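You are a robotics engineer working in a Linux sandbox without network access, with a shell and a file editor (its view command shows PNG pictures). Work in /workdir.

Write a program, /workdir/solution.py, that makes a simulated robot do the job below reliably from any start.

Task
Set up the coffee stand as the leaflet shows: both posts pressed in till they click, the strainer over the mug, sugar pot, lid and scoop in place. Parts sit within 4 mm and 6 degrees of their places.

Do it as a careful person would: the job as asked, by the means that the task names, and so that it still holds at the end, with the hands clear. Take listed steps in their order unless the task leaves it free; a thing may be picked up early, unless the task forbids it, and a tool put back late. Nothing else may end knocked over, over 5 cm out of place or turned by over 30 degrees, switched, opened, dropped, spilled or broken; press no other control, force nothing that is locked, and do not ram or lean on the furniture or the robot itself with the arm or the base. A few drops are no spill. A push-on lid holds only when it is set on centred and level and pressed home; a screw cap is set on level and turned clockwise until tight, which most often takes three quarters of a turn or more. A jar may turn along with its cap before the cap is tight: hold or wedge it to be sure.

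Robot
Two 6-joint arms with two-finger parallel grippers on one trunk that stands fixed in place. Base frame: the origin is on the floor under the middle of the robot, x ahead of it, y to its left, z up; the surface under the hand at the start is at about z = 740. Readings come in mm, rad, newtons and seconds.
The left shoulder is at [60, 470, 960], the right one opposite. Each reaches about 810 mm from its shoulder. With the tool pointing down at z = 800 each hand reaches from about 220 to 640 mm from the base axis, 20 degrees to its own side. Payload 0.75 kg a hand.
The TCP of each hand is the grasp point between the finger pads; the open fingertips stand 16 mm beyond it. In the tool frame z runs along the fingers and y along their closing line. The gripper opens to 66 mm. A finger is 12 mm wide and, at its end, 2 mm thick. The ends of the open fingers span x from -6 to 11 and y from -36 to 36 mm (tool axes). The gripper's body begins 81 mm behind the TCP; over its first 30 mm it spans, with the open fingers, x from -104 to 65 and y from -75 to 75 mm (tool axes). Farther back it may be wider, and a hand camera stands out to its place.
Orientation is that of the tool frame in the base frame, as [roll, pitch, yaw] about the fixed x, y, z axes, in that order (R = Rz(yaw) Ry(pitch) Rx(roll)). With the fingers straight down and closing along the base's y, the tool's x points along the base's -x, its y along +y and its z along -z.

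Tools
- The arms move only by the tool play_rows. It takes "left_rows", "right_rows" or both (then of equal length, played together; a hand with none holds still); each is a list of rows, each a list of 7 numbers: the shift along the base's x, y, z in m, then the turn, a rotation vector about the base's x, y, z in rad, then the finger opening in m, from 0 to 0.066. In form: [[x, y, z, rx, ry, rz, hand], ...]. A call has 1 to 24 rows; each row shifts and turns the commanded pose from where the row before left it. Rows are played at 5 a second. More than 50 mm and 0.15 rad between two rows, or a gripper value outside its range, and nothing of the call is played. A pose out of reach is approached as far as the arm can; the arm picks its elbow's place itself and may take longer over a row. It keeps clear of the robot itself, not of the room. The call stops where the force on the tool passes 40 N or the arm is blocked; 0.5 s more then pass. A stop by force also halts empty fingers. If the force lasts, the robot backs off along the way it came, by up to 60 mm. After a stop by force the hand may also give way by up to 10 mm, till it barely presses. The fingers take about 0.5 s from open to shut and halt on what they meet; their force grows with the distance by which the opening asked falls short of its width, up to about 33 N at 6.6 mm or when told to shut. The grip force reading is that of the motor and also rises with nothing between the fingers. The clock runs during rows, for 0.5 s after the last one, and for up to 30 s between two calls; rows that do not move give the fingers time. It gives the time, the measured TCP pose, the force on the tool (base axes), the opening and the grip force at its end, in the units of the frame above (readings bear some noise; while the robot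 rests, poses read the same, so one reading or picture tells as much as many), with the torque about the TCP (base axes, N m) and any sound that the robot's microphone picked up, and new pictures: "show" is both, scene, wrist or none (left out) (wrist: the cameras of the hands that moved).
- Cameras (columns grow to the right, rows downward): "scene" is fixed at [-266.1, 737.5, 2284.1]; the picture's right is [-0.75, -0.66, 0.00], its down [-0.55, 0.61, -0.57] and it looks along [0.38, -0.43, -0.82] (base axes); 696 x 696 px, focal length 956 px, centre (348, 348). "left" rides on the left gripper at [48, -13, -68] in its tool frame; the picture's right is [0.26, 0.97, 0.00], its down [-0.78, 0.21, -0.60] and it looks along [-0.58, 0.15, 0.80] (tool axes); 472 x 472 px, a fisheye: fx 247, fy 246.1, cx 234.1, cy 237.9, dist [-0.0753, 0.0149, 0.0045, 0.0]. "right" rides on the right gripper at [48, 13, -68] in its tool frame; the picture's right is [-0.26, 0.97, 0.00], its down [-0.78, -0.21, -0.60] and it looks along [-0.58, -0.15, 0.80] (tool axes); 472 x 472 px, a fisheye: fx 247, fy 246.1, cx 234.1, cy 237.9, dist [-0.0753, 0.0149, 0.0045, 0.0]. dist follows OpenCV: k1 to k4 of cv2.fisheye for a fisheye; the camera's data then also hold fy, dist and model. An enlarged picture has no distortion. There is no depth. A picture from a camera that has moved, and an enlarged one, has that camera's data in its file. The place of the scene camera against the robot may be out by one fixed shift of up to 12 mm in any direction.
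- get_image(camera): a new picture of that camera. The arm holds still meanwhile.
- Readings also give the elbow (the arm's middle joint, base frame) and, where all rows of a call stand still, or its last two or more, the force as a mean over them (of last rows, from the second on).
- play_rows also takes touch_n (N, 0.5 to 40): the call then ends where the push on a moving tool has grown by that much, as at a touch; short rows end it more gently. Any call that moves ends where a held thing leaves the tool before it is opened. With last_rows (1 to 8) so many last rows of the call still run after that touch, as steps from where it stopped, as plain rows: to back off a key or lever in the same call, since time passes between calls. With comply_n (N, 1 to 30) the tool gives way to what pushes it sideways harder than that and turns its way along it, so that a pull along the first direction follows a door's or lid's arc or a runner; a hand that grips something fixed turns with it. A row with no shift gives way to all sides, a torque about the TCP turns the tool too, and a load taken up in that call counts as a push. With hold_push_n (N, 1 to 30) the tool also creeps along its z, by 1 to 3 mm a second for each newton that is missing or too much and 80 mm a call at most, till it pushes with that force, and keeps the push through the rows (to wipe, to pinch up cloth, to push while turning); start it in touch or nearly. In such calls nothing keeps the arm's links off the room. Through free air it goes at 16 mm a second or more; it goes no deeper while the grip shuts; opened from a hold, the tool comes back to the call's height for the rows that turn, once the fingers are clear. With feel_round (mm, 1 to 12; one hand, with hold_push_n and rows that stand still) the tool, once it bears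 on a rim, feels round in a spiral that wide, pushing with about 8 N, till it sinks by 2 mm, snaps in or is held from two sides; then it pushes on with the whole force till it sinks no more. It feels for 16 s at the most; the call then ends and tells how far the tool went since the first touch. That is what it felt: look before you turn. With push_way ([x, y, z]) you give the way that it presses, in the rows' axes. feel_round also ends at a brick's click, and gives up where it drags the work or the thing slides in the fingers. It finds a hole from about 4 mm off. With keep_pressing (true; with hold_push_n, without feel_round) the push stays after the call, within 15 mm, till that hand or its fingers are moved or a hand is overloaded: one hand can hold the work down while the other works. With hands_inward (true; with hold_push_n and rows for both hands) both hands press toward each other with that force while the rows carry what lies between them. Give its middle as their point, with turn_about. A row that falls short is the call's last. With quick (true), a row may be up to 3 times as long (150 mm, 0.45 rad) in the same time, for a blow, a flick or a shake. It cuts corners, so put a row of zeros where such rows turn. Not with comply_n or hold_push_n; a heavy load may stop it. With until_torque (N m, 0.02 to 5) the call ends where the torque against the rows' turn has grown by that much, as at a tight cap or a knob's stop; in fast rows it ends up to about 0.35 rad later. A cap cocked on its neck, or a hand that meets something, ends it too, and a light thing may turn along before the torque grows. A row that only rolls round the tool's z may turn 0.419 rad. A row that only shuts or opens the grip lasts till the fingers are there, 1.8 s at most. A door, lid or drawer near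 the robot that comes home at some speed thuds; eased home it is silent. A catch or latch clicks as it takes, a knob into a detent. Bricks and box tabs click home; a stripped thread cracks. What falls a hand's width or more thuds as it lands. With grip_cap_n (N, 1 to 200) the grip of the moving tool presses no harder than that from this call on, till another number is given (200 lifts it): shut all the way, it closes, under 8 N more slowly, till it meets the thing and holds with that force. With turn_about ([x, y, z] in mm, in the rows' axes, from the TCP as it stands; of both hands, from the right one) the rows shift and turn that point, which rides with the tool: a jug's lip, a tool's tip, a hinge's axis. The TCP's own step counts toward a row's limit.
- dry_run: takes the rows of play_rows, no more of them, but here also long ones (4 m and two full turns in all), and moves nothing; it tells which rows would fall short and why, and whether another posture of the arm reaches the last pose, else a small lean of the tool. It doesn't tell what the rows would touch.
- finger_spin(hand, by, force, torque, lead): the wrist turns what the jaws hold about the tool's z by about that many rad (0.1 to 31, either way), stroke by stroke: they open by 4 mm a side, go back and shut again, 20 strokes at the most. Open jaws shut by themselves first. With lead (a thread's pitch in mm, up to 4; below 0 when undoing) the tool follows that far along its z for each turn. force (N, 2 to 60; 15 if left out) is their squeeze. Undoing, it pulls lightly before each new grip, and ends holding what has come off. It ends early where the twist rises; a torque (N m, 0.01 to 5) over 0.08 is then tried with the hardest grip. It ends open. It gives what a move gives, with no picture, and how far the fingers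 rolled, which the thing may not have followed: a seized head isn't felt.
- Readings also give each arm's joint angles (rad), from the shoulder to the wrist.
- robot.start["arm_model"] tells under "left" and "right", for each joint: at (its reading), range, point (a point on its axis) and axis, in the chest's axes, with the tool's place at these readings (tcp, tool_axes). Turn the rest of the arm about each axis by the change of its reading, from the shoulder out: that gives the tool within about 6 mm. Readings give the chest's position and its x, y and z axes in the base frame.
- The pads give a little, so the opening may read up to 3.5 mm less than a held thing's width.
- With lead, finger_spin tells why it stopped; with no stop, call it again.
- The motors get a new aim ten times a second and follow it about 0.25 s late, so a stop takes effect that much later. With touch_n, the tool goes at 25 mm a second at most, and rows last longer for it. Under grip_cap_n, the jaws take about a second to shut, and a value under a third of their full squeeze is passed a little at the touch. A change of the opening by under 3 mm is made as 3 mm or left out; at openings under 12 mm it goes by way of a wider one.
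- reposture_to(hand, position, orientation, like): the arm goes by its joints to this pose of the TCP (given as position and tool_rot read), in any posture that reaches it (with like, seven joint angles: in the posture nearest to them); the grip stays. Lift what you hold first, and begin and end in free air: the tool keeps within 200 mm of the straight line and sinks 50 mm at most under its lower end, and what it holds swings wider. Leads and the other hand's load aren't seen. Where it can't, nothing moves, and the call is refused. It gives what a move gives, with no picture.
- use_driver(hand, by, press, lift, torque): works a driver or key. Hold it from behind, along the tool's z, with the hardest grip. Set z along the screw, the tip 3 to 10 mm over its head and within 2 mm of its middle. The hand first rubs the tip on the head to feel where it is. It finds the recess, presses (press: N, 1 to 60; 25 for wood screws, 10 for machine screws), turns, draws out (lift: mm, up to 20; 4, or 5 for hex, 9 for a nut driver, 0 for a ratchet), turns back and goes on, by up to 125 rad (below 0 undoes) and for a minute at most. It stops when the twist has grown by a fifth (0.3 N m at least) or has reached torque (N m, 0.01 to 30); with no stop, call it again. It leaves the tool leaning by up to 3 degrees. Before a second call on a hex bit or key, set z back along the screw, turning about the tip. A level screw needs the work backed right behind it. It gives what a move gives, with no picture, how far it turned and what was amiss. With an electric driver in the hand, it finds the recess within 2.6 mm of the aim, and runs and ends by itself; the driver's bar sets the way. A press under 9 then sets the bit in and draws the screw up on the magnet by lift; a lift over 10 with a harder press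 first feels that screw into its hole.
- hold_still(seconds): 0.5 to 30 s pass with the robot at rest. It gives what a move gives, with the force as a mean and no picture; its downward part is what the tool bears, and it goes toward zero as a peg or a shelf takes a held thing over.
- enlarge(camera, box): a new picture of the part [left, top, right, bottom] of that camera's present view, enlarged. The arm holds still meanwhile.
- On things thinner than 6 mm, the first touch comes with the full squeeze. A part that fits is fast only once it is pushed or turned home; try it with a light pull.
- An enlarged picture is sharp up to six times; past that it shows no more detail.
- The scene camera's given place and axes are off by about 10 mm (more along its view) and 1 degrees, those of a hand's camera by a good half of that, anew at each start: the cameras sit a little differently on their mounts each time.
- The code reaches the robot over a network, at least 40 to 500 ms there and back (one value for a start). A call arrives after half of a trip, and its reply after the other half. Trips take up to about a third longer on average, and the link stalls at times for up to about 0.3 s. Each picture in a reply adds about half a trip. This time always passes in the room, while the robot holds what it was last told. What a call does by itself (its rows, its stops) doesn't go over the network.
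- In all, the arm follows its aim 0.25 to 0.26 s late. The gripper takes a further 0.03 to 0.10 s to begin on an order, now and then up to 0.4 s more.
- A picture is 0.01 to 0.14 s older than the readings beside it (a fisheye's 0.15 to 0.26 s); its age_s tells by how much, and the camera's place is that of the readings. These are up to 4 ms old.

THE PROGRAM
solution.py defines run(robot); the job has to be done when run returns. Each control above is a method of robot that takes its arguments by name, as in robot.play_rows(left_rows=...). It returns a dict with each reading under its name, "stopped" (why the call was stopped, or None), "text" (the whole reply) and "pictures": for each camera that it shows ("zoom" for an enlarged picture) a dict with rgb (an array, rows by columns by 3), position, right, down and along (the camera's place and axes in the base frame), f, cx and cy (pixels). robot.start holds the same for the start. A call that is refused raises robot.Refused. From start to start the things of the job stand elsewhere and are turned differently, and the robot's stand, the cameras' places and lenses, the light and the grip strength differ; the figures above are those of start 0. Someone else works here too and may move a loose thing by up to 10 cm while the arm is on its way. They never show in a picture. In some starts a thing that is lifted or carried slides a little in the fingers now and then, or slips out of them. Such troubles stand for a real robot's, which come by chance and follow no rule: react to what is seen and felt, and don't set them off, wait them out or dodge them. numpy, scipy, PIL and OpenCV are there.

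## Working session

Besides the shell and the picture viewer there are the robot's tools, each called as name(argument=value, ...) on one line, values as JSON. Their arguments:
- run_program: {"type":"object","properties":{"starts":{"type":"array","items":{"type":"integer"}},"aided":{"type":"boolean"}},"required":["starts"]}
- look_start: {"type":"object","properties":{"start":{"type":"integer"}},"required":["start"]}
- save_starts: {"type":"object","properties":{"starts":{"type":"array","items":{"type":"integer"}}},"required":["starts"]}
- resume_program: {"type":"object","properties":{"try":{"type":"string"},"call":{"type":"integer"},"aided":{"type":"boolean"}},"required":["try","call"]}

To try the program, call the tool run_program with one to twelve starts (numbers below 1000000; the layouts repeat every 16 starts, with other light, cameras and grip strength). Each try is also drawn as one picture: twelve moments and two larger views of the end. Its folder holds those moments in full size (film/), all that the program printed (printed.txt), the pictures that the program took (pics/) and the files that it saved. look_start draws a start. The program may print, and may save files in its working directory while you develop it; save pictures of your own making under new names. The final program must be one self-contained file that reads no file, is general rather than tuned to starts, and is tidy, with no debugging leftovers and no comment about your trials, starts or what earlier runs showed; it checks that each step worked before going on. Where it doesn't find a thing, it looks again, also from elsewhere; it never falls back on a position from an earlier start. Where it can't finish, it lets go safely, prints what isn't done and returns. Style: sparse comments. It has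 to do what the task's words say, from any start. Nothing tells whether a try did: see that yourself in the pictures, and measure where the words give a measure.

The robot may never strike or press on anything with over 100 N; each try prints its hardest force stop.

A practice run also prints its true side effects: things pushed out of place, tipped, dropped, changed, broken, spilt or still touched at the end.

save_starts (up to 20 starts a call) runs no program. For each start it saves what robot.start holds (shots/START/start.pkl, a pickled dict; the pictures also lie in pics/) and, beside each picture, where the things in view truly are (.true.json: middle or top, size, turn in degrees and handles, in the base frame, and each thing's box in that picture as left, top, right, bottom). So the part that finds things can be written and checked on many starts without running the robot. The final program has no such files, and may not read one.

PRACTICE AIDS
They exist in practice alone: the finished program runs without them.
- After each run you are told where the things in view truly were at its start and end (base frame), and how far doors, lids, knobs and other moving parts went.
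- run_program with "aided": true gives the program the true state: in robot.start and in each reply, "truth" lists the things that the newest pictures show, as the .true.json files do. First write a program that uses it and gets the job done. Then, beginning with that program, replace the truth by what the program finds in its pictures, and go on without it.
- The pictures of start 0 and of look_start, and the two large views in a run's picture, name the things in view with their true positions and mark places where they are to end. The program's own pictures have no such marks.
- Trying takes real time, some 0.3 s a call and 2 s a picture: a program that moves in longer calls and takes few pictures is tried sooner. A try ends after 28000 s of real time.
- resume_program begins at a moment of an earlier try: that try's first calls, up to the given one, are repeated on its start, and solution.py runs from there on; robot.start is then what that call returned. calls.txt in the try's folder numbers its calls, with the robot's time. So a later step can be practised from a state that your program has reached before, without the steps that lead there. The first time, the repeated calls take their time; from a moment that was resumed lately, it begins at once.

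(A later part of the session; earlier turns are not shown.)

```bash
cd /workdir && cat src/g_plan.py
```

```text
# ---------------------------------------------------------------- grips

LEANS = np.array([0, 10, 20, 28, 35, 41, 46, 51, -10, -20, -28, -35, -41, -46, -51]) * DEG
ALL_LEANS = np.r_[LEANS, np.array([62, 75, 90, 110, 130, -62, -75, -90, -110, -130]) * DEG]
HAND_CORNERS = np.vstack([list(itertools.product(*limits.T)) for limits in HAND_BOXES])
HAND_PROBES = np.array([(x, y, -72) for x in (-26, 26) for y in range(-77, 78, 22)] + [(x, y, -93) for y in (-24, 0, 24)
                       for x in (-50, -72, -94, -116)] + [(x, y, -68) for x in (45, 67) for y in (-25, 0, 25)], np.float32)


class Grip:
    """The tool's pose in a part's frame, the width there, the opening to come with, and the way back till clear."""

    def __init__(self, G, width, opening, cost, standoff):
        self.G, self.width, self.opening, self.cost, self.standoff = G, width, opening, cost, standoff


def pinches(kind, centre, closing, down, width, depth, cost=0.0, leans=LEANS, spare=8.0, askew=0):
    """Grips across width whose fingertips reach depth past the centre, the tool leaning about the closing line.

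    With askew there are also grips tipped sideways by that many degrees, which right the part as they shut."""
    grips, opening, centre = [], min(OPEN, width + 2 * spare), np.array(centre, float)
    for lean, flip in itertools.product(leans, (1, -1)):
        y, z = flip * closing, rotv(closing * lean) @ down
        reach = min(TIP, (depth - 5 * abs(math.sin(lean))) / max(math.cos(lean), 1e-3))
        G = pose(np.array([np.cross(y, z), y, z]).T, centre + z * (reach - TIP) - 2 * np.cross(y, z))
        P = apply(inv(G), kind.cloud)
        free = finger_gap(np.vstack([P, P + 12 * Z]), opening).min() > 2 and finger_gap(P, width).min() > -2.5
        if reach > -1 and (free or kind is BASE) and body_gap(P).min() > 8:
            lane = (np.abs(P[:, 0]) < 25) & (np.abs(P[:, 1]) < opening / 2 + 15)
            standoff = max(30.0, TIP + 14 - P[lane, 2].min())
            grips.append(Grip(G, width, opening, cost, standoff))
            for tip in (askew, -askew) if askew and abs(lean) < 0.85 else ():
                swing = pose(rotv(np.cross(closing, down) * tip * DEG), centre - 1.5 * down) @ pose(p=-centre)
                grips.append(Grip(swing @ G, width, opening, cost + 2.5, standoff))
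    return grips


def around(degrees):
    return rot_z(degrees * DEG)[:, 0]


@functools.lru_cache(None)
def grips_of(kind):
    pinch, sets = functools.partial(pinches, kind), []
    if kind is BASE:
        sets = [pinch((MUG_SPOT[0], side * 42.3, 22), Y, -Z, 28, 3, spare=7) for side in (1, -1)]
        sets += [pinch((POT_SPOT[0], -49.6, 22), Y, -Z, 13, 3, 0.6, spare=7),
                 pinch((111.6, POT_SPOT[1], 22), X, -Z, 13, 3, 0.9, spare=7)]
    elif kind is MUG:
        sets = [pinch(42 * Z, around(a), -Z, 55.5, 15, abs(a) / 150, ALL_LEANS) for a in range(-60, 61, 15)]
        sets += [pinch(26.6 * around(a) + 50 * Z, around(a), -Z, 3, 7, 2, spare=7) for a in range(-45, 226, 15)]
    elif kind is POT:
        sets = [pinch(33 * Z, X, -Z, 49, 14, 0, ALL_LEANS, askew=10), pinch((23.4, 0, 41), X, -Z, 2.5, 7, 2, spare=7)]
    elif kind is LID:
        sets = [pinch(21 * Z, X, -Z, 15.8, 6, 0, ALL_LEANS, 7, 14)]
    elif kind is POST:
        sets = [pinch(z * Z, X, -Z, 17.2, 16, cost, ALL_LEANS) for z, cost in ((116, 0), (132, 0.3))]
        sets += [pinch(z * Z, X, Y, 17.2, 8, 0.8) for z in (80, 115)]
    elif kind is SCOOP:
        rolls = ((0, 5.2, 7), (12, 4.6, 5), (-12, 4.6, 5), (22, 3.7, 4.5), (-22, 3.7, 4.5), (32, 2.6, 4), (-32, 2.6, 4))
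        sets = [pinch(z * Z, around(a + b), around(a + b + 90), 12, depth, abs(z - 45) / 60 + (a / 18) ** 2, spare=spare)
                for z in (12, 32, 45, 58) for a, depth, spare in rolls for b in (0, 180)]
        sets += [pinch(50 * Z, around(a + b), around(a + b + 90), 12, 7, 0.3, leans=np.array([0, 20, 35, 46, 56, -20, -35, -46, -56]) * DEG)
                 for a in range(45, 136, 15) for b in (0, 180)]
        sets += [pinch(89 * Z, X, -Z, 30, 12, 0.3, LEANS[np.abs(LEANS) < 0.75])]
        sets += [pinch(89 * Z, rot_y(a * DEG)[:, 0], side * Y, 30, 5.2, 1.5 + (side < 0), spare=7)
                 for a in (0, 20, -20, 40, -40, 55, -55) for side in (1, -1)]
    elif kind is YOKE:
        sets = [pinch(33.3 * around(a) + 6 * Z, around(a), -Z, 11.5, 4, 0.2 + abs(a - 90) / 60) for a in (90, 65, 115, 50, 130)]
        sets += [pinch((x, 0, 6), Y, -Z, 32, 4, (x - 50) / 50) for x in (54, 66)] + [pinch((51.8, 0, 6), X, -Z, 48.5, 4, 0.3)]
    elif kind is STRAINER:
        sets = [pinch((0, -62, 6), rot_y(a * DEG)[:, 0], -rot_y(a * DEG)[:, 2], 11.4, 12, abs(a) / 40, ALL_LEANS)
                for a in (0, 15, -15, 30, -30, 45, -45)]
    return sum(sets, [])


@functools.lru_cache(None)
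def pin_grips():
    """Grips on a post's pin with the fingertips just over its shoulder."""
    return pinches(POST, (SHOULDER + 6) * Z, X, -Z, 9.8, 5)


def symmetries(kind):
    count = kind.fold or 36
    return np.array([pose(rot_z(2 * PI * k / count)) for k in range(count)])


# ---------------------------------------------------------------- room to move

def headroom(tools, opening):
    """How high the fingertips and the rest of the hand stay over the table."""
    up, height = tools[..., 2, :3], tools[..., 2, 3] - TABLE_Z
    tips = np.minimum(7.9 * up[..., 0], -2.2 * up[..., 0]) - np.abs(up[..., 1]) * (opening / 2 + 1) + TIP * up[..., 2]
    return height + tips, height + (up @ HAND_CORNERS.T).min(-1)


def strain(arm, tools):
    """What these tool poses cost the arm; inf where it cannot work."""
    q = arm.solve(tools)
    cost = ((np.maximum(1.05 - q[..., 2], 0) / 0.36) ** 2 + 0.15 * q[..., 3] ** 2 + 1.6 * (1 + tools[..., 2, 2])
            + (np.maximum(0.75 - q[..., 4], 0) / 0.4) ** 2 + (np.maximum(np.abs(q[..., 5]) - 2.2, 0) / 0.6) ** 2
            + (np.maximum(q[..., 4] - 1.85, 0) / 0.3) ** 2)
    return np.where(within(q, np.array([0.1, 0.05, 0.14, 0.2, 0.07, 0.17])), cost, np.inf)


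class Room:
    """The obstacles as points."""

    def __init__(self, world, *but):
        self.points = np.vstack([PLATFORM.cloud] + [thing.cloud for thing in world.known(*but) if not thing.holder])
        self.tree = cKDTree(self.points)

    def heights(self):
        heights = np.full((256, 400), TABLE_Z - 9, np.float32)
        np.maximum.at(heights, self.cells(self.points), self.points[:, 2])
        return cv2.dilate(heights, cv2.getStructuringElement(cv2.MORPH_CROSS, (3, 3)))

    @staticmethod
    def cells(P):
        return np.clip(P[..., 0] / 4, 0, 255).astype(int), np.clip(P[..., 1] / 4 + 200, 0, 399).astype(int)

    def blocked(self, tools):
        """A quick test of many tool poses for those whose hand is plainly in something."""
        P = HAND_PROBES @ tools[:, :3, :3].transpose(0, 2, 1) + tools[:, None, :3, 3]
        return (P[..., 2] < self.heights[self.cells(P)] + 6).any(1)

    def hand_gap(self, arm, q, opening):
        """The least room left around the fingers and, with an allowance, around the hand and forearm."""
        _, joints, T = arm.frames(q + arm.offsets)
        P = apply(inv(T), self.points[self.tree.query_ball_point(apply(T, -90 * Z), 175)])
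        gap = min(40.0, finger_gap(P, opening).min(), body_gap(P).min() - 7) if len(P) else 40.0
        forearm = np.linspace(joints[2], joints[3], 10)
        return min(gap, self.tree.query(forearm, distance_upper_bound=100)[0].min() - 38)

    def gap(self, arm, q, opening, load=None):
        """The same in travel, where the table and the load count too."""
        T = arm.tool_at(q)
        gap = min(self.hand_gap(arm, q, opening), *headroom(T, opening))
        if load is not None:
            P = apply(T, load)
            gap = min(gap, self.tree.query(P, distance_upper_bound=40)[0].min(), P[:, 2].min() - TABLE_Z)
        return gap


def find_way(world, arm, goal):
    """The lowest free joint path to goal: up, across and down. What is held upright stays so."""
    room, held = Room(world), arm.held
    load = apply(held.T, held.kind.cloud[::len(held.kind.cloud) // 250 + 1]) if held else None
    opening = arm.opening if held else max(arm.opening, arm.grip)
    A, B = arm.tool, arm.tool_at(goal)
    count = math.ceil(max(np.abs(goal - arm.q) * [600, 600, 500, 200, 200, 130]) / 16) + 2
    joints = np.linspace(arm.q, goal, count)
    across = np.array([arm.tool_at(q) for q in joints])
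    wrists = across[:, :3, 3] - HAND * across[:, :3, 2]
    upright = held and max(tilt_of(A @ held.T), tilt_of(B @ held.T)) < 0.3
    if upright:
        ups = np.linspace((A @ held.T)[:3, 2], (B @ held.T)[:3, 2], count)
        across = np.array([pose(turn_between((T @ held.T)[:3, 2], unit(up)) @ T[:3, :3]) for T, up in zip(across, ups)])
    ends = [room.gap(arm, q, opening, load) for q in (arm.q, goal)]
    best = (-np.inf, None)
    for level in (0, 800, 825, 855, 890, 930, 970, 1010, 1060, 1120, 1180):
        heights = np.linspace(max(A[2, 3], level), max(B[2, 3], level), count)
        if level and level < min(A[2, 3], B[2, 3]):
            continue
        up, down = np.arange(A[2, 3], heights[0] - 1, 15), np.arange(B[2, 3], heights[-1] - 1, 15)[::-1]
        k = np.r_[[0] * len(up), np.arange(count), [count - 1] * len(down)].astype(int)
        T, W = across[k], wrists[k] - arm.shoulder
        W[:, 2] = np.r_[up, heights, down] - HAND * T[:, 2, 2] - arm.shoulder[2]
        W[:, :2] *= np.minimum(1, np.sqrt(np.maximum(599 ** 2 - W[:, 2] ** 2, 1)) / np.hypot(W[:, 0], W[:, 1]))[:, None]
        T[:, :3, 3] = arm.shoulder + W + HAND * T[:, :3, 2]
        path = arm.solve(T)
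        path[:, 3:] = joints[k, 3:] + wrap(path[:, 3:] - joints[k, 3:])
        path = np.clip(path, np.minimum(LOW, arm.q), np.maximum(HIGH, arm.q))
        if np.isnan(path).any() or np.abs(np.diff(path, axis=0)).max() > 0.6:
            continue
        gaps = np.array([room.gap(arm, q, opening, load) for q in path])
        first, last = len(up), len(up) + count - 1
        run = np.arange(len(path)) * min(5.0, 0.3 * (norm(B[:3, 3] - A[:3, 3]) + 100 * norm(between(A, B)[3:])) / count)
        need = np.minimum(20, np.minimum(min(gaps[first], 20) + run - run[first], min(gaps[last], 20) + run[last] - run)) - 3
        need[:first + 1], need[last:] = min(ends[0], 9) - 3, min(ends[1], 9) - 3
        spare = (gaps - need).min()
        if spare >= 0:
            return path[1:]
        best = max(best, (spare if gaps[first + 1:last].min(initial=9) > 4 else -np.inf, path[1:]), key=lambda b: b[0])
    if best[0] < -9:
        raise Setback("no free way for the %s arm" % arm.side)
    return best[1]


# ---------------------------------------------------------------- routes

REGRIP = 3.0


class Spot:
    """A place for a part, given in its support's frame; depth is how far the part sinks into it."""

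    def __init__(self, seat, support=None, depth=0.0, toll=0.0, clicks=False):
        self.seat, self.support, self.depth, self.toll, self.clicks = seat, support, depth, toll, clicks

    @property
    def T(self):
        return self.support.T @ self.seat if self.support else self.seat

    @property
    def lift(self):
        return self.depth + (14 if self.depth else 24)

    @property
    def guides(self):
        """The things by which the spot is aimed at."""
        return [thing for thing in (self.support.support, self.support) if thing] if self.support else []

    def turns(self, toll):
        return [Spot(self.seat @ pose(rot_z(a * DEG)), self.support, self.depth, toll) for a in range(15, 360, 15)]

    def holds(self, thing, mm=3.5, degrees=5.5):
        T, fold = inv(self.T) @ thing.pose, thing.kind.fold
        twist = abs(wrap(yaw_of(T) * fold)) / max(1, fold)
        return norm(T[:3, 3]) < mm and tilt_of(T) < 5 * DEG and twist < degrees * DEG


class Bridge(Spot):
    """The yoke's place, on the shoulders of the two posts as they stand."""

    def __init__(self, base, posts):
        super().__init__(np.eye(4), base, 14.0)
        self.posts = posts

    @property
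    def T(self):
        a, b = (apply(post.T, (SHOULDER + 8) * Z) for post in self.posts)
        return flat_pose(*((a + b) / 2 - 8 * Z), math.atan2(b[1] - a[1], b[0] - a[0]))

    @property
    def guides(self):
        return [self.support] + self.posts


def table_spots(world, thing, room):
    """Free places on the table, at several yaws, where the thing can wait for a new grip."""
    kind = thing.kind
    grid = np.array(list(itertools.product(range(270, 640, 25), range(-330, 440, 25))), float)
    free = cKDTree(room.points[:, :2]).query(grid)[0] - norm(np.ptp(kind.hull @ kind.rests[0][:2, :3].T, axis=0)) / 2.3
    reach = np.array([np.linalg.norm(grid - arm.shoulder[:2], axis=1) for arm in world.arms])
    merit = np.where(free > 18, np.minimum(free, 60), -np.inf)
    places = []
    for far in (reach.max(0), reach.max(0), reach.max(0), np.maximum(reach[0], 430), np.maximum(reach[1], 430)):
        score = merit - 0.5 * far - 0.05 * np.linalg.norm(grid - thing.middle[:2], axis=1)
        if np.isfinite(score.max()):
            places.append(grid[score.argmax()])
            merit[np.linalg.norm(grid - places[-1], axis=1) < 80] = -np.inf
    spots = []
    for place, rest in itertools.product(places, kind.rests):
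        round_ = kind.fold == 0 and tilt_of(rest) < 0.1
        for yaw in [0] if round_ else range(0, 360 // max(1, kind.fold), 30):
            T = flat_pose(*place, 0, yaw * DEG) @ rest
            spots.append(Spot(shifted(T, (place[0], place[1], 0) - apply(T, kind.mid) * [1, 1, 0])))
    return spots


def grip_costs(world, room, spots, tools, grips):
    """For each arm, spot, symmetry and grip: the cost of coming, gripping and lifting there."""
    width, standoff, price = np.array([((g.opening + g.width) / 2, g.standoff, g.cost) for g in grips]).T
    tips, body = headroom(tools, width)
    cost = np.full((2, *tips.shape), np.inf, np.float32)
    n, s, k = np.nonzero((tips > -1) & (body > 11) & (tools[..., 2, 2] < 0.1))
    poses = np.repeat(tools[None, n, s, k], 3, 0)
    poses[1, :, :3, 3] -= poses[1, :, :3, 2] * standoff[k, None]
    poses[2, :, 2, 3] += np.array([spot.lift for spot in spots])[n]
    for a, arm in enumerate(world.arms):
        i = np.flatnonzero(np.linalg.norm(poses[0, :, :3, 3] - HAND * poses[0, :, :3, 2] - arm.shoulder, axis=1) < 600)
        i = i[~room.blocked(poses[0, i]) & ~room.blocked(poses[1, i])]
        cost[a, n[i], s[i], k[i]] = strain(arm, poses[:, i]).max(0)
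    return cost + (price / 2 + 0.06 * np.maximum(22 - body, 0)).astype(np.float32)


class Leg:
    """One carry: an arm takes a part at the tool pose pick and leaves it at spot, with the tool at drop."""

    def __init__(self, cost, arm, grip, pick, spot, drop):
        self.cost, self.arm, self.grip, self.pick, self.spot, self.drop = cost, arm, grip, pick, spot, drop


def find_route(world, thing, goals, stops, shunned=(), grips=None, least_gap=2.5):
    """The first leg of the cheapest chain of carries that brings the thing to a goal, with new grips at stops."""
    room, grips = Room(world, thing), list(grips or grips_of(thing.kind))
    count = len(grips)
    if thing.holder:
        grips.append(Grip(inv(thing.T), thing.grip.width, thing.grip.opening, 0, thing.grip.standoff))
    spots = [Spot(thing.pose, None, thing.depth)] + goals + stops
    tools = np.array([s.T for s in spots])[:, None, None] @ symmetries(thing.kind)[:, None] @ np.array([g.G for g in grips])
    cost = grip_costs(world, room, spots, tools, grips)
    for arm, T in shunned:
        cost[world.arms.index(arm)] += 3 * (np.abs(tools - T) < [0.2, 0.2, 0.2, 25]).all((-1, -2))
    checked = np.zeros(cost.shape, bool)
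    if thing.holder:
        cost[:, 0], checked[:, 0] = np.inf, True
        cost[world.arms.index(thing.holder), 0, 0, -1] = 0
    least, tolls = cost.min(2), np.array([s.toll for s in spots], np.float32)
    used = np.flatnonzero(np.isfinite(least).sum(1).max(0) > 1)
    fresh = np.where(used == count, np.inf, 0).astype(np.float32)
    for _ in range(600 if len(used) else 0):
        table = least[:, :, used]
        values = [np.where((np.arange(len(spots)) - 1) % len(spots) < len(goals), tolls, np.inf)]
        for _ in range(3 if stops else 0):
            onward = (table + values[-1][:, None]).min(1, keepdims=True) + fresh
            values.append(np.minimum(values[-1], (table + onward).min((0, 2)) + tolls + REGRIP))
            values[-1][0] = np.inf
        chain, node, total = [], 0, None
        while not 0 < node <= len(goals):
            arrive = table + values.pop()[:, None]
            options = table[:, node] + arrive.min(1) + (fresh if node else 0)
            a, k = np.unravel_index(options.argmin(), options.shape)
            if not np.isfinite(options[a, k]):
                return None
            total, after = total or float(options[a, k]), arrive[a, :, k].argmin()
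            chain += [(a, n, cost[a, n, :, used[k]].argmin(), used[k]) for n in (node, after)]
            node = after
        if all(checked[index] for index in chain):
            leg = Leg(total, world.arms[chain[0][0]], grips[chain[0][3]], tools[chain[0][1:]], spots[chain[1][1]],
                      tools[chain[1][1:]])
            leg.gap = least_gap  # dbg
            return leg
        for index in {index for index in chain if not checked[index]}:
            a, n, _, k = index
            arm, T, grip = world.arms[a], tools[index[1:]], grips[k]
            poses = [shifted(T, -T[:3, 2] * grip.standoff * part) for part in (0, 0.5, 1)] + [shifted(T, spots[n].lift * Z)]
            gap = min(room.hand_gap(arm, q, grip.opening) for q in arm.solve(np.array(poses)))
            cost[index] += 0.15 * max(12 - gap, 0) if gap > least_gap else np.inf
            checked[index], least[a, n, k] = True, cost[a, n, :, k].min()
    return None
```

```bash
cd /workdir && cat src/h_job.py dev/dbg.py
```

```text
# ---------------------------------------------------------------- the job

# Where the left hand stands to look over the table: x, y, z, heading, lean and roll. The right one mirrors it.
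LOOKOUTS = [(300, 400, 1070, 0, -5, 0), (510, 390, 1040, -25, 5, 25), (450, 150, 1020, -20, 0, -10), (270, 130, 1040, -45, -8, 10)]
FURTHER_LOOKOUTS = [(580, 260, 1000, 10, 15, 0), (540, 520, 1020, -50, 0, 0), (330, 0, 990, -20, 15, 0), (300, 330, 1020, -90, 0, 30)]
# Shifts for new tries at a hole: along the line of sight, where a picture tells least, and across it.
ASIDE = np.array([(0, 0, 0), (0, 0, 0), (-1.6, 0, 0), (1.6, 0, 0), (0, 1.3, 0), (0, -1.3, 0), (-3.3, 0, 0), (3.3, 0, 0)])


class Stuck(Exception):
    """A step cannot be done."""


class Job:
    def __init__(self, robot):
        self.arms = [Arm(robot, side) for side in ("left", "right")]
        self.world = World(self.arms)

    def lookout(self, arm, place):
        x, y, z, heading, lean, roll = place
        R = rot_z(-arm.sign * heading * DEG) @ rot_y(-lean * DEG) @ DOWN @ rot_z(arm.sign * roll * DEG)
        return arm.solve(pose(R, (x, -arm.sign * y, z)))

    def finger_view(self, arm):
        return arm.shoot(apply(arm.tool, [p for side in (1, -1) for p in finger_corners(arm.opening, side, -8, 30)]))

    def survey(self):
        """Looks over the table from above, calibrating each camera by its fingers on the way."""
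        w, views = self.world, []
        for arm in self.arms:
            arm.send([arm.aim + arm.inverse(shifted(arm.read, max(0.0, 1060 - arm.read[2, 3]) * Z)) - arm.q])
            arm.resync(PARK)
        for arm in self.arms:
            wide, close = [], []
            for k, place in enumerate(LOOKOUTS):
                arm.grip = 30 if k == 1 else OPEN
                arm.go(np.linspace(arm.q, self.lookout(arm, place), 8)[1:], rest=4)
                wide.append(arm.shoot())
                if k < 2:
                    close.append(self.finger_view(arm))
            arm.go(np.linspace(arm.q, PARK, 8)[1:])
            balance_white(arm, wide)
            for view in close:
                view.develop()
                w.sight_fingers(view)
            views += wide
        w.find_all(views)

    # ------------------------------------------------------------ going and looking

    def park(self, arm):
        if np.abs(arm.q - PARK).max() > 0.1:
            arm.go(find_way(self.world, arm, PARK), rest=0)
            arm.resync(PARK)

    def travel(self, arm, T):
        q = arm.solve(T)
        if not within(q):
            raise Setback("the %s arm cannot reach that far" % arm.side)
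        self.park(self.arms[arm is self.arms[0]])
        arm.go(find_way(self.world, arm, q), rest=4)
        self.world.drift(arm)

    def above(self, arm, T, heights):
        """The first of these heights over T that the arm reaches with room to spare."""
        room = Room(self.world)
        for height in heights:
            U = shifted(T, height * Z)
            if np.isfinite(strain(arm, U)) and room.hand_gap(arm, arm.solve(U), arm.grip) > 8:
                return U
        return T

    def frame(self, arm, *clouds, margin=8.0):
        P = np.vstack(clouds)
        return arm.shoot(np.vstack([P + d for d in np.vstack([np.eye(3), -np.eye(3)]) * margin]))

    def check_scene(self, view, *but):
        """Looks anew for each thing in the view that is not where it was."""
        w = self.world
        for thing in w.known(*but, w.leaflet, w.beaker):
            if not thing.holder and view.inside(view.project(thing.middle), 25) and w.sight(view, thing) is False:
                if thing.quality < 0.3 and not thing.support:
                    w.look_for(thing, [view], thing.middle, 1.3)

    def forget(self, thing):
        """Gives up a thing's place, or the belief that it is in the hand."""
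        arm = thing.holder
        thing.last = Spot(thing.pose) if arm or not thing.support else Spot(thing.seat, thing.support, thing.depth)
        thing.T = thing.holder = thing.support = None
        thing.depth = 0.0
        if arm:
            arm.held, thing.fallen = None, True
            arm.set_grip(thing.grip.opening, 3)

    def search(self, thing):
        """Looks over the table for a thing whose place is not known."""
        w, last = self.world, thing.last
        stands = [(arm, self.lookout(arm, place)) for arm in self.arms for place in LOOKOUTS + FURTHER_LOOKOUTS]
        if last:
            stands.sort(key=lambda s: norm((apply(s[0].tool_at(s[1]), (-80, 0, 280)) - last.T[:3, 3])[:2]))
        for arm, q in stands:
            if arm.held:
                continue
            arm.grip = OPEN
            self.travel(arm, arm.tool_at(q))
            view = arm.shoot()
            self.check_scene(view)
            if last and last.support and w.find_seated(thing, [view], [last], 0.55):
                return
            if w.look_for(thing, [view], least=1.2):
                return
        raise Stuck("the %s is nowhere to be seen" % thing.name)

    def watch(self, arm, thing, margin):
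        """A close look at a thing that is about to be taken."""
        w, before = self.world, thing.T
        view = self.frame(arm, thing.cloud, margin=margin)
        if thing is w.scoop and thing.rest is not None and margin > 5:
            w.turn_over(view, thing)
        seen = w.sight(view, thing)
        if seen is False and (thing.support or not w.look_for(thing, [view, arm.shoot()], thing.middle, 1.25)):
            raise Lost(thing)
        if seen and thing.kind.handle:
            w.aim_handle(thing, [view])
        change = between(before, thing.T)
        if norm(change[:3]) > 25 or (thing.kind.fold and norm(change[3:]) > 0.25):
            raise Replan("the %s lies elsewhere" % thing.name)

    def watch_held(self, arm, view):
        """Updates where the held thing sits in the fingers."""
        w, thing = self.world, arm.held
        for slack, gate in ((0.15, 12), (1.5, 30), (12, 40)):
            w.slacken(thing, slack * np.array([0.4, 0.08, 0.5, 0.004, 0.015, 0.005]))
            if w.sight(view, thing, gate=gate) is not False:
                break

    # ------------------------------------------------------------ taking and leaving

    def take(self, thing, leg):
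        """Brings the fingers round the thing, guided by the hand's camera, and shuts them."""
        w, arm, grip = self.world, leg.arm, leg.grip
        local = inv(thing.T) @ leg.pick

        def target(back):
            return thing.T @ local @ pose(p=-back * Z)

        arm.grip = grip.opening
        self.travel(arm, self.above(arm, target(grip.standoff), (80, 55, 30)))
        self.check_scene(arm.shoot(), thing)
        self.watch(arm, thing, 20)
        self.travel(arm, target(grip.standoff))
        self.watch(arm, thing, 8)
        try:
            arm.settle(target(grip.standoff), near=1.5, tilt=0.03)
            arm.glide(target(7), touch_n=15)
            self.watch(arm, thing, 5)
            arm.settle(target(5), near=1.2, tilt=0.05)
            arm.close_in(target(0))
            if norm(between(arm.tool, target(0))[:3]) > 2:
                arm.close_in(target(-0.5))
            note("  at", between(arm.tool, target(0))[:3], arm.force)
            arm.set_grip(0, 5)
            if abs(arm.opening - grip.width + 1) > 4 or arm.opening < 0.3:
                raise Setback("the fingers shut to %.0f mm on the %s" % (arm.opening, thing.name))
        except Setback:
            arm.set_grip(grip.opening, 3)
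            arm.glide(arm.tool @ pose(p=-grip.standoff * Z))
            raise
        if thing is w.strainer and not thing.support and thing.depth:
            w.put(w.beaker, flat_pose(*thing.T[:2, 3], TABLE_Z), (1, 1, 1, 0.01, 0.01, 0.01), BEAKER.rests[0], by=arm)
        T = inv(arm.tool) @ thing.T
        T[1, 3] -= (T @ local)[1, 3]
        w.put(thing, T, np.full(6, 1e-3), holder=arm)
        w.slacken(thing, (1.3, 0.7, 1.3, 0.04, 0.035, 0.04))
        arm.held, arm.width, thing.grip = thing, arm.opening, grip

    def pick(self, thing, leg):
        arm, lift = leg.arm, Spot(thing.T, None, thing.depth).lift
        self.take(thing, leg)
        thing.depth = 0.0
        arm.glide(shifted(arm.tool, lift * Z), 8)
        self.watch_held(arm, self.frame(arm, thing.cloud))

    def place(self, thing, leg):
        w, arm, spot = self.world, leg.arm, leg.spot
        twist = inv(spot.T) @ leg.drop @ thing.T

        def target(up):
            return shifted(spot.T @ twist, up * Z) @ inv(thing.T)

        def look(wide=False):
            ring = apply(spot.T, [(x, y, spot.depth) for x in (-40, 40) for y in (-40, 40)])
            low = thing.cloud[thing.cloud[:, 2] < thing.cloud[:, 2].min() + (70 if thing.kind is POST else 110)]
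            view = arm.shoot() if wide else self.frame(arm, low, ring)
            self.watch_held(arm, view)
            for guide in spot.guides:
                if w.sight(view, guide) is False and wide and guide.quality < 0.3 and guide in (w.base, w.block):
                    raise Lost(guide)

        self.travel(arm, self.above(arm, target(spot.lift), (30, 15)))
        if spot.support:
            look(True)
            look()
            if spot.depth > 20:
                arm.settle(target(spot.depth + 9), thing.T[:3, 3], 1.5)
                look()
            self.insert(arm, thing, spot, target, look)
        else:
            view = arm.shoot()
            self.check_scene(view)
            self.watch_held(arm, self.frame(arm, thing.cloud))
            arm.settle(target(4), thing.T[:3, 3], 2.0, 0.025)
            arm.close_in(target(-0.5), thing.T[:3, 3])
        self.let_go(arm, spot)

    def insert(self, arm, thing, spot, target, look):
        """Lowers the held thing into its spot. Where it stands up on the rim, it is lifted and tried a little aside."""
        def height():
            return thing.pose[2, 3] - spot.T[2, 3]

        entry, tilt = min(spot.depth, 20), 0.012 if thing.kind is YOKE else 0.025
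        sight = (thing.pose - arm.tool @ arm.camera)[:2, 3]
        for aside in ASIDE @ rot_z(math.atan2(sight[1], sight[0])).T:
            arm.settle(shifted(target(entry + 9), aside), thing.T[:3, 3], 3.0, tilt)
            look()
            for up in (5.5, 3):
                arm.close_in(shifted(target(entry + up), aside), thing.T[:3, 3], 0.7)
                note("  stair", height() - entry, (thing.pose[:3, 3] - spot.T[:3, 3] - aside)[:2])
            look()
            foot = thing.T[:3, 3]
            if norm((thing.pose[:3, 3] - spot.T[:3, 3] - aside)[:2]) > 0.9:
                arm.close_in(shifted(target(entry + 1.7), aside), foot, 0.7)
                note("  stair", height() - entry, (thing.pose[:3, 3] - spot.T[:3, 3] - aside)[:2])
            arm.close_in(shifted(target(entry - 5), aside), foot)
            note("entry", height() - entry, (thing.pose[:3, 3] - spot.T[:3, 3])[:2], arm.force)
            if height() < entry - 2.3:
                down = shifted(target(0), (thing.pose[:3, 3] - spot.T[:3, 3]) * [1, 1, 0])
                arm.follow(arm.line(shifted(down, -1.5 * Z)), 4, 2)
                note("down", height(), arm.force)
                if height() > 2.2 and thing.kind is not POST:
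                    arm.press(down, foot, -6 * Z)
                    note("pressed", height(), arm.force)
                if height() < (5.5 if thing.kind is POST else 2.8):
                    break
            arm.inch(foot, (entry + 9 - height()) * Z)
        else:
            arm.glide(shifted(arm.tool, 15 * Z))
            raise Setback("the %s does not go in" % thing.name)
        if spot.clicks:
            self.push_home(arm, thing, down, (11, 16, 22))
        arm.relax()
        look()
        note("seen", between(spot.T, thing.pose) * [1, 1, 1, 57, 57, 57])

    def push_home(self, arm, post, T, forces):
        """Presses the post in with growing force till it clicks, or slides in the fingers."""
        clicks = arm.clicks
        for force in forces:
            stopped = arm.press(T, post.T[:3, 3], -force * Z)
            post.fast = arm.clicks > clicks
            note("press", force, arm.tool[2, 3] - T[2, 3], arm.force, stopped, post.fast)
            if post.fast or stopped or arm.tool[2, 3] < T[2, 3] - 5:
                break

    def let_go(self, arm, spot):
        w, thing = self.world, arm.held
        T, grip = thing.pose, thing.grip
        arm.held = None
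        arm.set_grip(grip.opening, 4)
        w.put(thing, spot.T if thing.fast else T, (1, 1, 1, 0.03, 0.03, 0.04), support=spot.support, by=arm)
        thing.depth = spot.depth
        if not spot.support:
            thing.rest = min(thing.kind.rests, key=lambda rest: -rest[2, :3] @ T[2, :3])
            thing.level()
        arm.glide(arm.tool @ pose(p=-grip.standoff * Z), 8, 4)
        view = self.frame(arm, thing.cloud, margin=25)
        for guide in spot.guides:
            w.sight(view, guide)
        if spot.support and not thing.fast:
            thing.seat = settled(thing.seat, inv(spot.support.T) @ spot.T)
        if w.sight(view, thing) is False and not thing.fast:
            raise Lost(thing)

    # ------------------------------------------------------------ the steps

    def plan(self, thing, goal, shunned):
        w, stops = self.world, []
        leg = find_route(w, thing, [goal], [], shunned)
        if leg and leg.cost < REGRIP + 0.3:
            return leg
        if thing.kind is STRAINER:
            stops += Spot(flat_pose(0, 0, BEAKER_TOP), w.beaker, SOCK).turns(0)
        elif thing.kind is POST:
            stops += [spot for spot in w.sockets(w.base, w.block) if norm(between(spot.T, goal.T)[:3]) > 15]
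        else:
            stops += table_spots(w, thing, Room(w, thing))
        if thing.kind is SCOOP:
            stops += [turn for spot in w.sockets(w.base, w.block) for turn in spot.turns(0.5)[::2]]
        if thing.kind.fold == 1:
            stops += goal.turns(0)
        return (find_route(w, thing, [goal], stops, shunned) or leg
                or find_route(w, thing, [goal], stops, shunned, least_gap=-3))

    def press_again(self, post, goal, shunned):
        """Presses on the shoulder of a post that stands in its hole but has not clicked."""
        leg = find_route(self.world, post, [goal], [], shunned, pin_grips())
        if not leg:
            raise Stuck("the post has not clicked")
        self.take(post, leg)
        self.push_home(leg.arm, post, shifted(leg.arm.tool, -3 * Z), (14, 20, 26, 32))
        leg.arm.relax()
        self.let_go(leg.arm, goal)

    def bring(self, thing, goal):
        """Carries the thing to its goal, by as many legs and new tries as that takes."""
        shunned, near_misses = [], 0
        for _ in range(22):
            leg = None
            try:
                for needed in self.world.things:
                    if needed.T is None and (needed.last or needed in (thing, *goal.guides)):
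                        self.search(needed)
                if thing.fast:
                    return
                if not thing.holder and goal.clicks and goal.holds(thing, mm=6):
                    self.press_again(thing, goal, shunned)
                    continue
                if not thing.holder and goal.holds(thing):
                    near_misses += 1
                    if near_misses > 2 or goal.holds(thing, degrees=3.5):
                        return
                leg = self.plan(thing, goal, shunned)
                if not leg:
                    raise Stuck("no way to bring the %s to its place" % thing.name)
                if thing.holder:
                    self.place(thing, leg)
                else:
                    self.pick(thing, leg)
            except Setback as setback:
                note("SETBACK", setback)
                if leg and not isinstance(setback, Replan):
                    shunned.append((leg.arm, leg.drop if thing.holder else leg.pick))
                if isinstance(setback, Lost):
                    self.forget(setback.thing)
        raise Stuck("the %s did not get to its place" % thing.name)

    def steps(self):
        """The leaflet's steps, as a part and its goal."""
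        w, floor = self.world, BASE_TOP - RECESS
        yield w.mug, Spot(flat_pose(*MUG_SPOT, floor), w.base, RECESS)
        yield w.pot, Spot(flat_pose(*POT_SPOT, floor), w.base, RECESS)
        yield w.lid, Spot(flat_pose(0, 0, POT_TOP - LID_PLUG), w.pot, LID_PLUG)
        yield w.scoop, Spot(flat_pose(*SCOOP_SPOT, BASE_TOP - SCOOP_HOLE), w.base, SCOOP_HOLE)
        holes = [Spot(flat_pose(*hole, BASE_TOP - PEG), w.base, PEG, clicks=True) for hole in POST_SPOTS]
        holes.sort(key=lambda hole: -norm(hole.T[:3, 3] - self.arms[0].shoulder))
        posts = sorted((w.post_a, w.post_b), key=lambda post: norm(post.middle - self.arms[0].shoulder))
        yield from zip(posts, holes)
        yield w.yoke, Bridge(w.base, posts)
        turn = PI * round((yaw_of(w.base.T) - yaw_of(w.yoke.T)) / PI)
        yield w.strainer, Spot(flat_pose(0, 0, YOKE_TOP, turn), w.yoke, SOCK)


def settled(seat, spot):
    """Where a part comes to rest in its spot when it is let go: level and at its height."""
    T = inv(spot) @ seat
    return spot @ flat_pose(*np.clip(T[:2, 3], -1.5, 1.5), 0, yaw_of(T))


def run(robot):
    job = Job(robot)
    job.survey()
    for thing, goal in job.steps():
        try:
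            job.bring(thing, goal)
            note("=====", thing.name)
        except Stuck as stuck:
            note("=====", stuck)
            if thing.kind in (POST, YOKE) or thing.holder:
                break
    for arm in job.arms:
        job.park(arm)


# ======== debugging wrapper
import pickle, time as _time, traceback
np.set_printoptions(suppress=True, linewidth=250, precision=1)
_S = dict(clock=0.0, calls=0, snaps=[], truth={}, pic=None, replies=[])
_NAMES={'stand base':'base','coffee scoop':'scoop','enamel mug':'mug','sugar pot':'pot','sugar pot lid':'lid','ring yoke':'yoke','flannel strainer':'strainer','turned post':'post','strainer beaker':'beaker','yoke rest':'rest','peg block':'block'}
def note(*a):
    line = ' '.join((f'{x:.1f}' if isinstance(x, float) else str(x)).replace('\n', ' | ') for x in a)
    with open('log.txt', 'a') as f: f.write(f"{_S['clock']:6.1f} #{_S['calls']} {line}\n")
    if line.startswith('====='): print(f"{_S['clock']:.0f}", line[6:], end='; ')
class _Robot:
    def __init__(s, r): s._r = r; s.start = r.start; s.Refused = r.Refused
    def __getattr__(s, n):
        f = getattr(s._r, n)
        def g(**k):
            try: rep = f(**k)
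            except Exception as e:
                note('REFUSED', n, e); raise
            _S['calls'] += 1; _S['clock'] = rep.get('clock', _S['clock'])
            if rep.get('truth'): _S['truth'] = rep['truth']
            if rep.get('stopped'): note('STOP', n, rep['stopped'])
            for l in rep['text'].split('\n'):
                if any(x in l for x in ('sound', 'heard', 'thud', 'click', 'reach')): note('TEXT', l[:200])
            _S['replies'].append((n, k, {a: b for a, b in rep.items() if a != 'pictures'}, {c: {a: b for a, b in p.items() if a != 'rgb'} for c, p in (rep.get('pictures') or {}).items()}))
            return rep
        return g
_view_init = View.__init__
def _vi(s, p, a):
    _view_init(s, p, a); s.call = _S['calls']; s.truth = _S['truth']
View.__init__ = _vi
def _state(w):
    return dict(P=w.P.astype(np.float32), arms=[(a.offsets.copy(), a.camera.copy(), a.white, a.q.copy(), a.opening, a.grip) for a in w.arms],
                things={t.name: (t.T, t.rest, t.holder and t.holder.side, t.support and t.support.name, t.seat, t.depth) for t in w.things})
def _err(view, t):
    c = [x for x in view.truth if _NAMES.get(x['name']) == t.name.split('_')[0]]
    if not c or t.T is None: return ''
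    m = apply(t.pose, {'mug': (0, -10, 28), 'strainer': (0, -24, -24)}.get(t.name, t.kind.mid)); x = min(c, key=lambda x: norm(m - x['centre']))
    return f"err{m - x['centre']} true{x['centre']} yaw{x['yaw']:.0f}/{yaw_of(t.pose) / DEG:.0f} tilt{x['tilt']}/{tilt_of(t.pose) / DEG:.0f}"
_sight = World.sight
def _si(w, view, t, *a, **k):
    st = _state(w); A = inv(view.arm.tool_at(view.q)) @ t.T if not t.holder else t.T
    r = _sight(w, view, t, *a, **k)
    B = inv(view.arm.tool_at(view.q)) @ t.T if not t.holder else t.T; d = between(A, B); R = view.tool[:3, :3]
    _S['snaps'].append((view.call, t.name, view.arm.side, view.q, view.opening, view.f, view.centre, st, t.fit.T, r))
    note(f"   see {t.name}{'*' * bool(t.holder)} p{view.call} {r} q{t.fit.quality:.2f} c{t.fit.cover:.0f} d{R @ d[:3]}{R @ d[3:] / DEG}", _err(view, t))
    return r
World.sight = _si
def _wrap(cls, name, fmt):
    f = getattr(cls, name)
    def g(*a, **k):
        t = _time.process_time(); r = f(*a, **k); note(fmt(r, *a, **k), f'[{_time.process_time() - t:.1f}s]'); return r
    setattr(cls, name, g)
_wrap(World, 'find', lambda r, w, t, *a, **k: f"  find {t.name} {r} {getattr(t, 'worth', 0):.2f}")
_wrap(Job, 'plan', lambda r, j, t, *a, **k: f"PLAN {t.name} " + ('none' if not r else f"{r.arm.side} cost{r.cost:.1f} w{r.grip.width} gc{r.grip.cost:.1f} lean{math.acos(-r.pick[2, 2]) / DEG:.0f}>{math.acos(-r.drop[2, 2]) / DEG:.0f} to {r.spot.support and r.spot.support.name}{r.spot.T[:3, 3]}"))
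_wrap(Arm, 'settle', lambda r, a, T, p=(0, 0, 0), *x, **k: f"  settle {apply(T, p) - apply(a.tool, p)}{between(a.tool, T)[3:] / DEG} f{a.force}")
_wrap(Arm, 'set_grip', lambda r, a, o, *x, **k: f"  grip {o} -> {a.opening:.1f} f{a.force}")
_run = run
def run(robot):
    try: _run(_Robot(robot))
    except Exception: note(traceback.format_exc()); print(traceback.format_exc()[-600:])
    finally: pickle.dump(_S, open('dbg.pkl', 'wb'))
```

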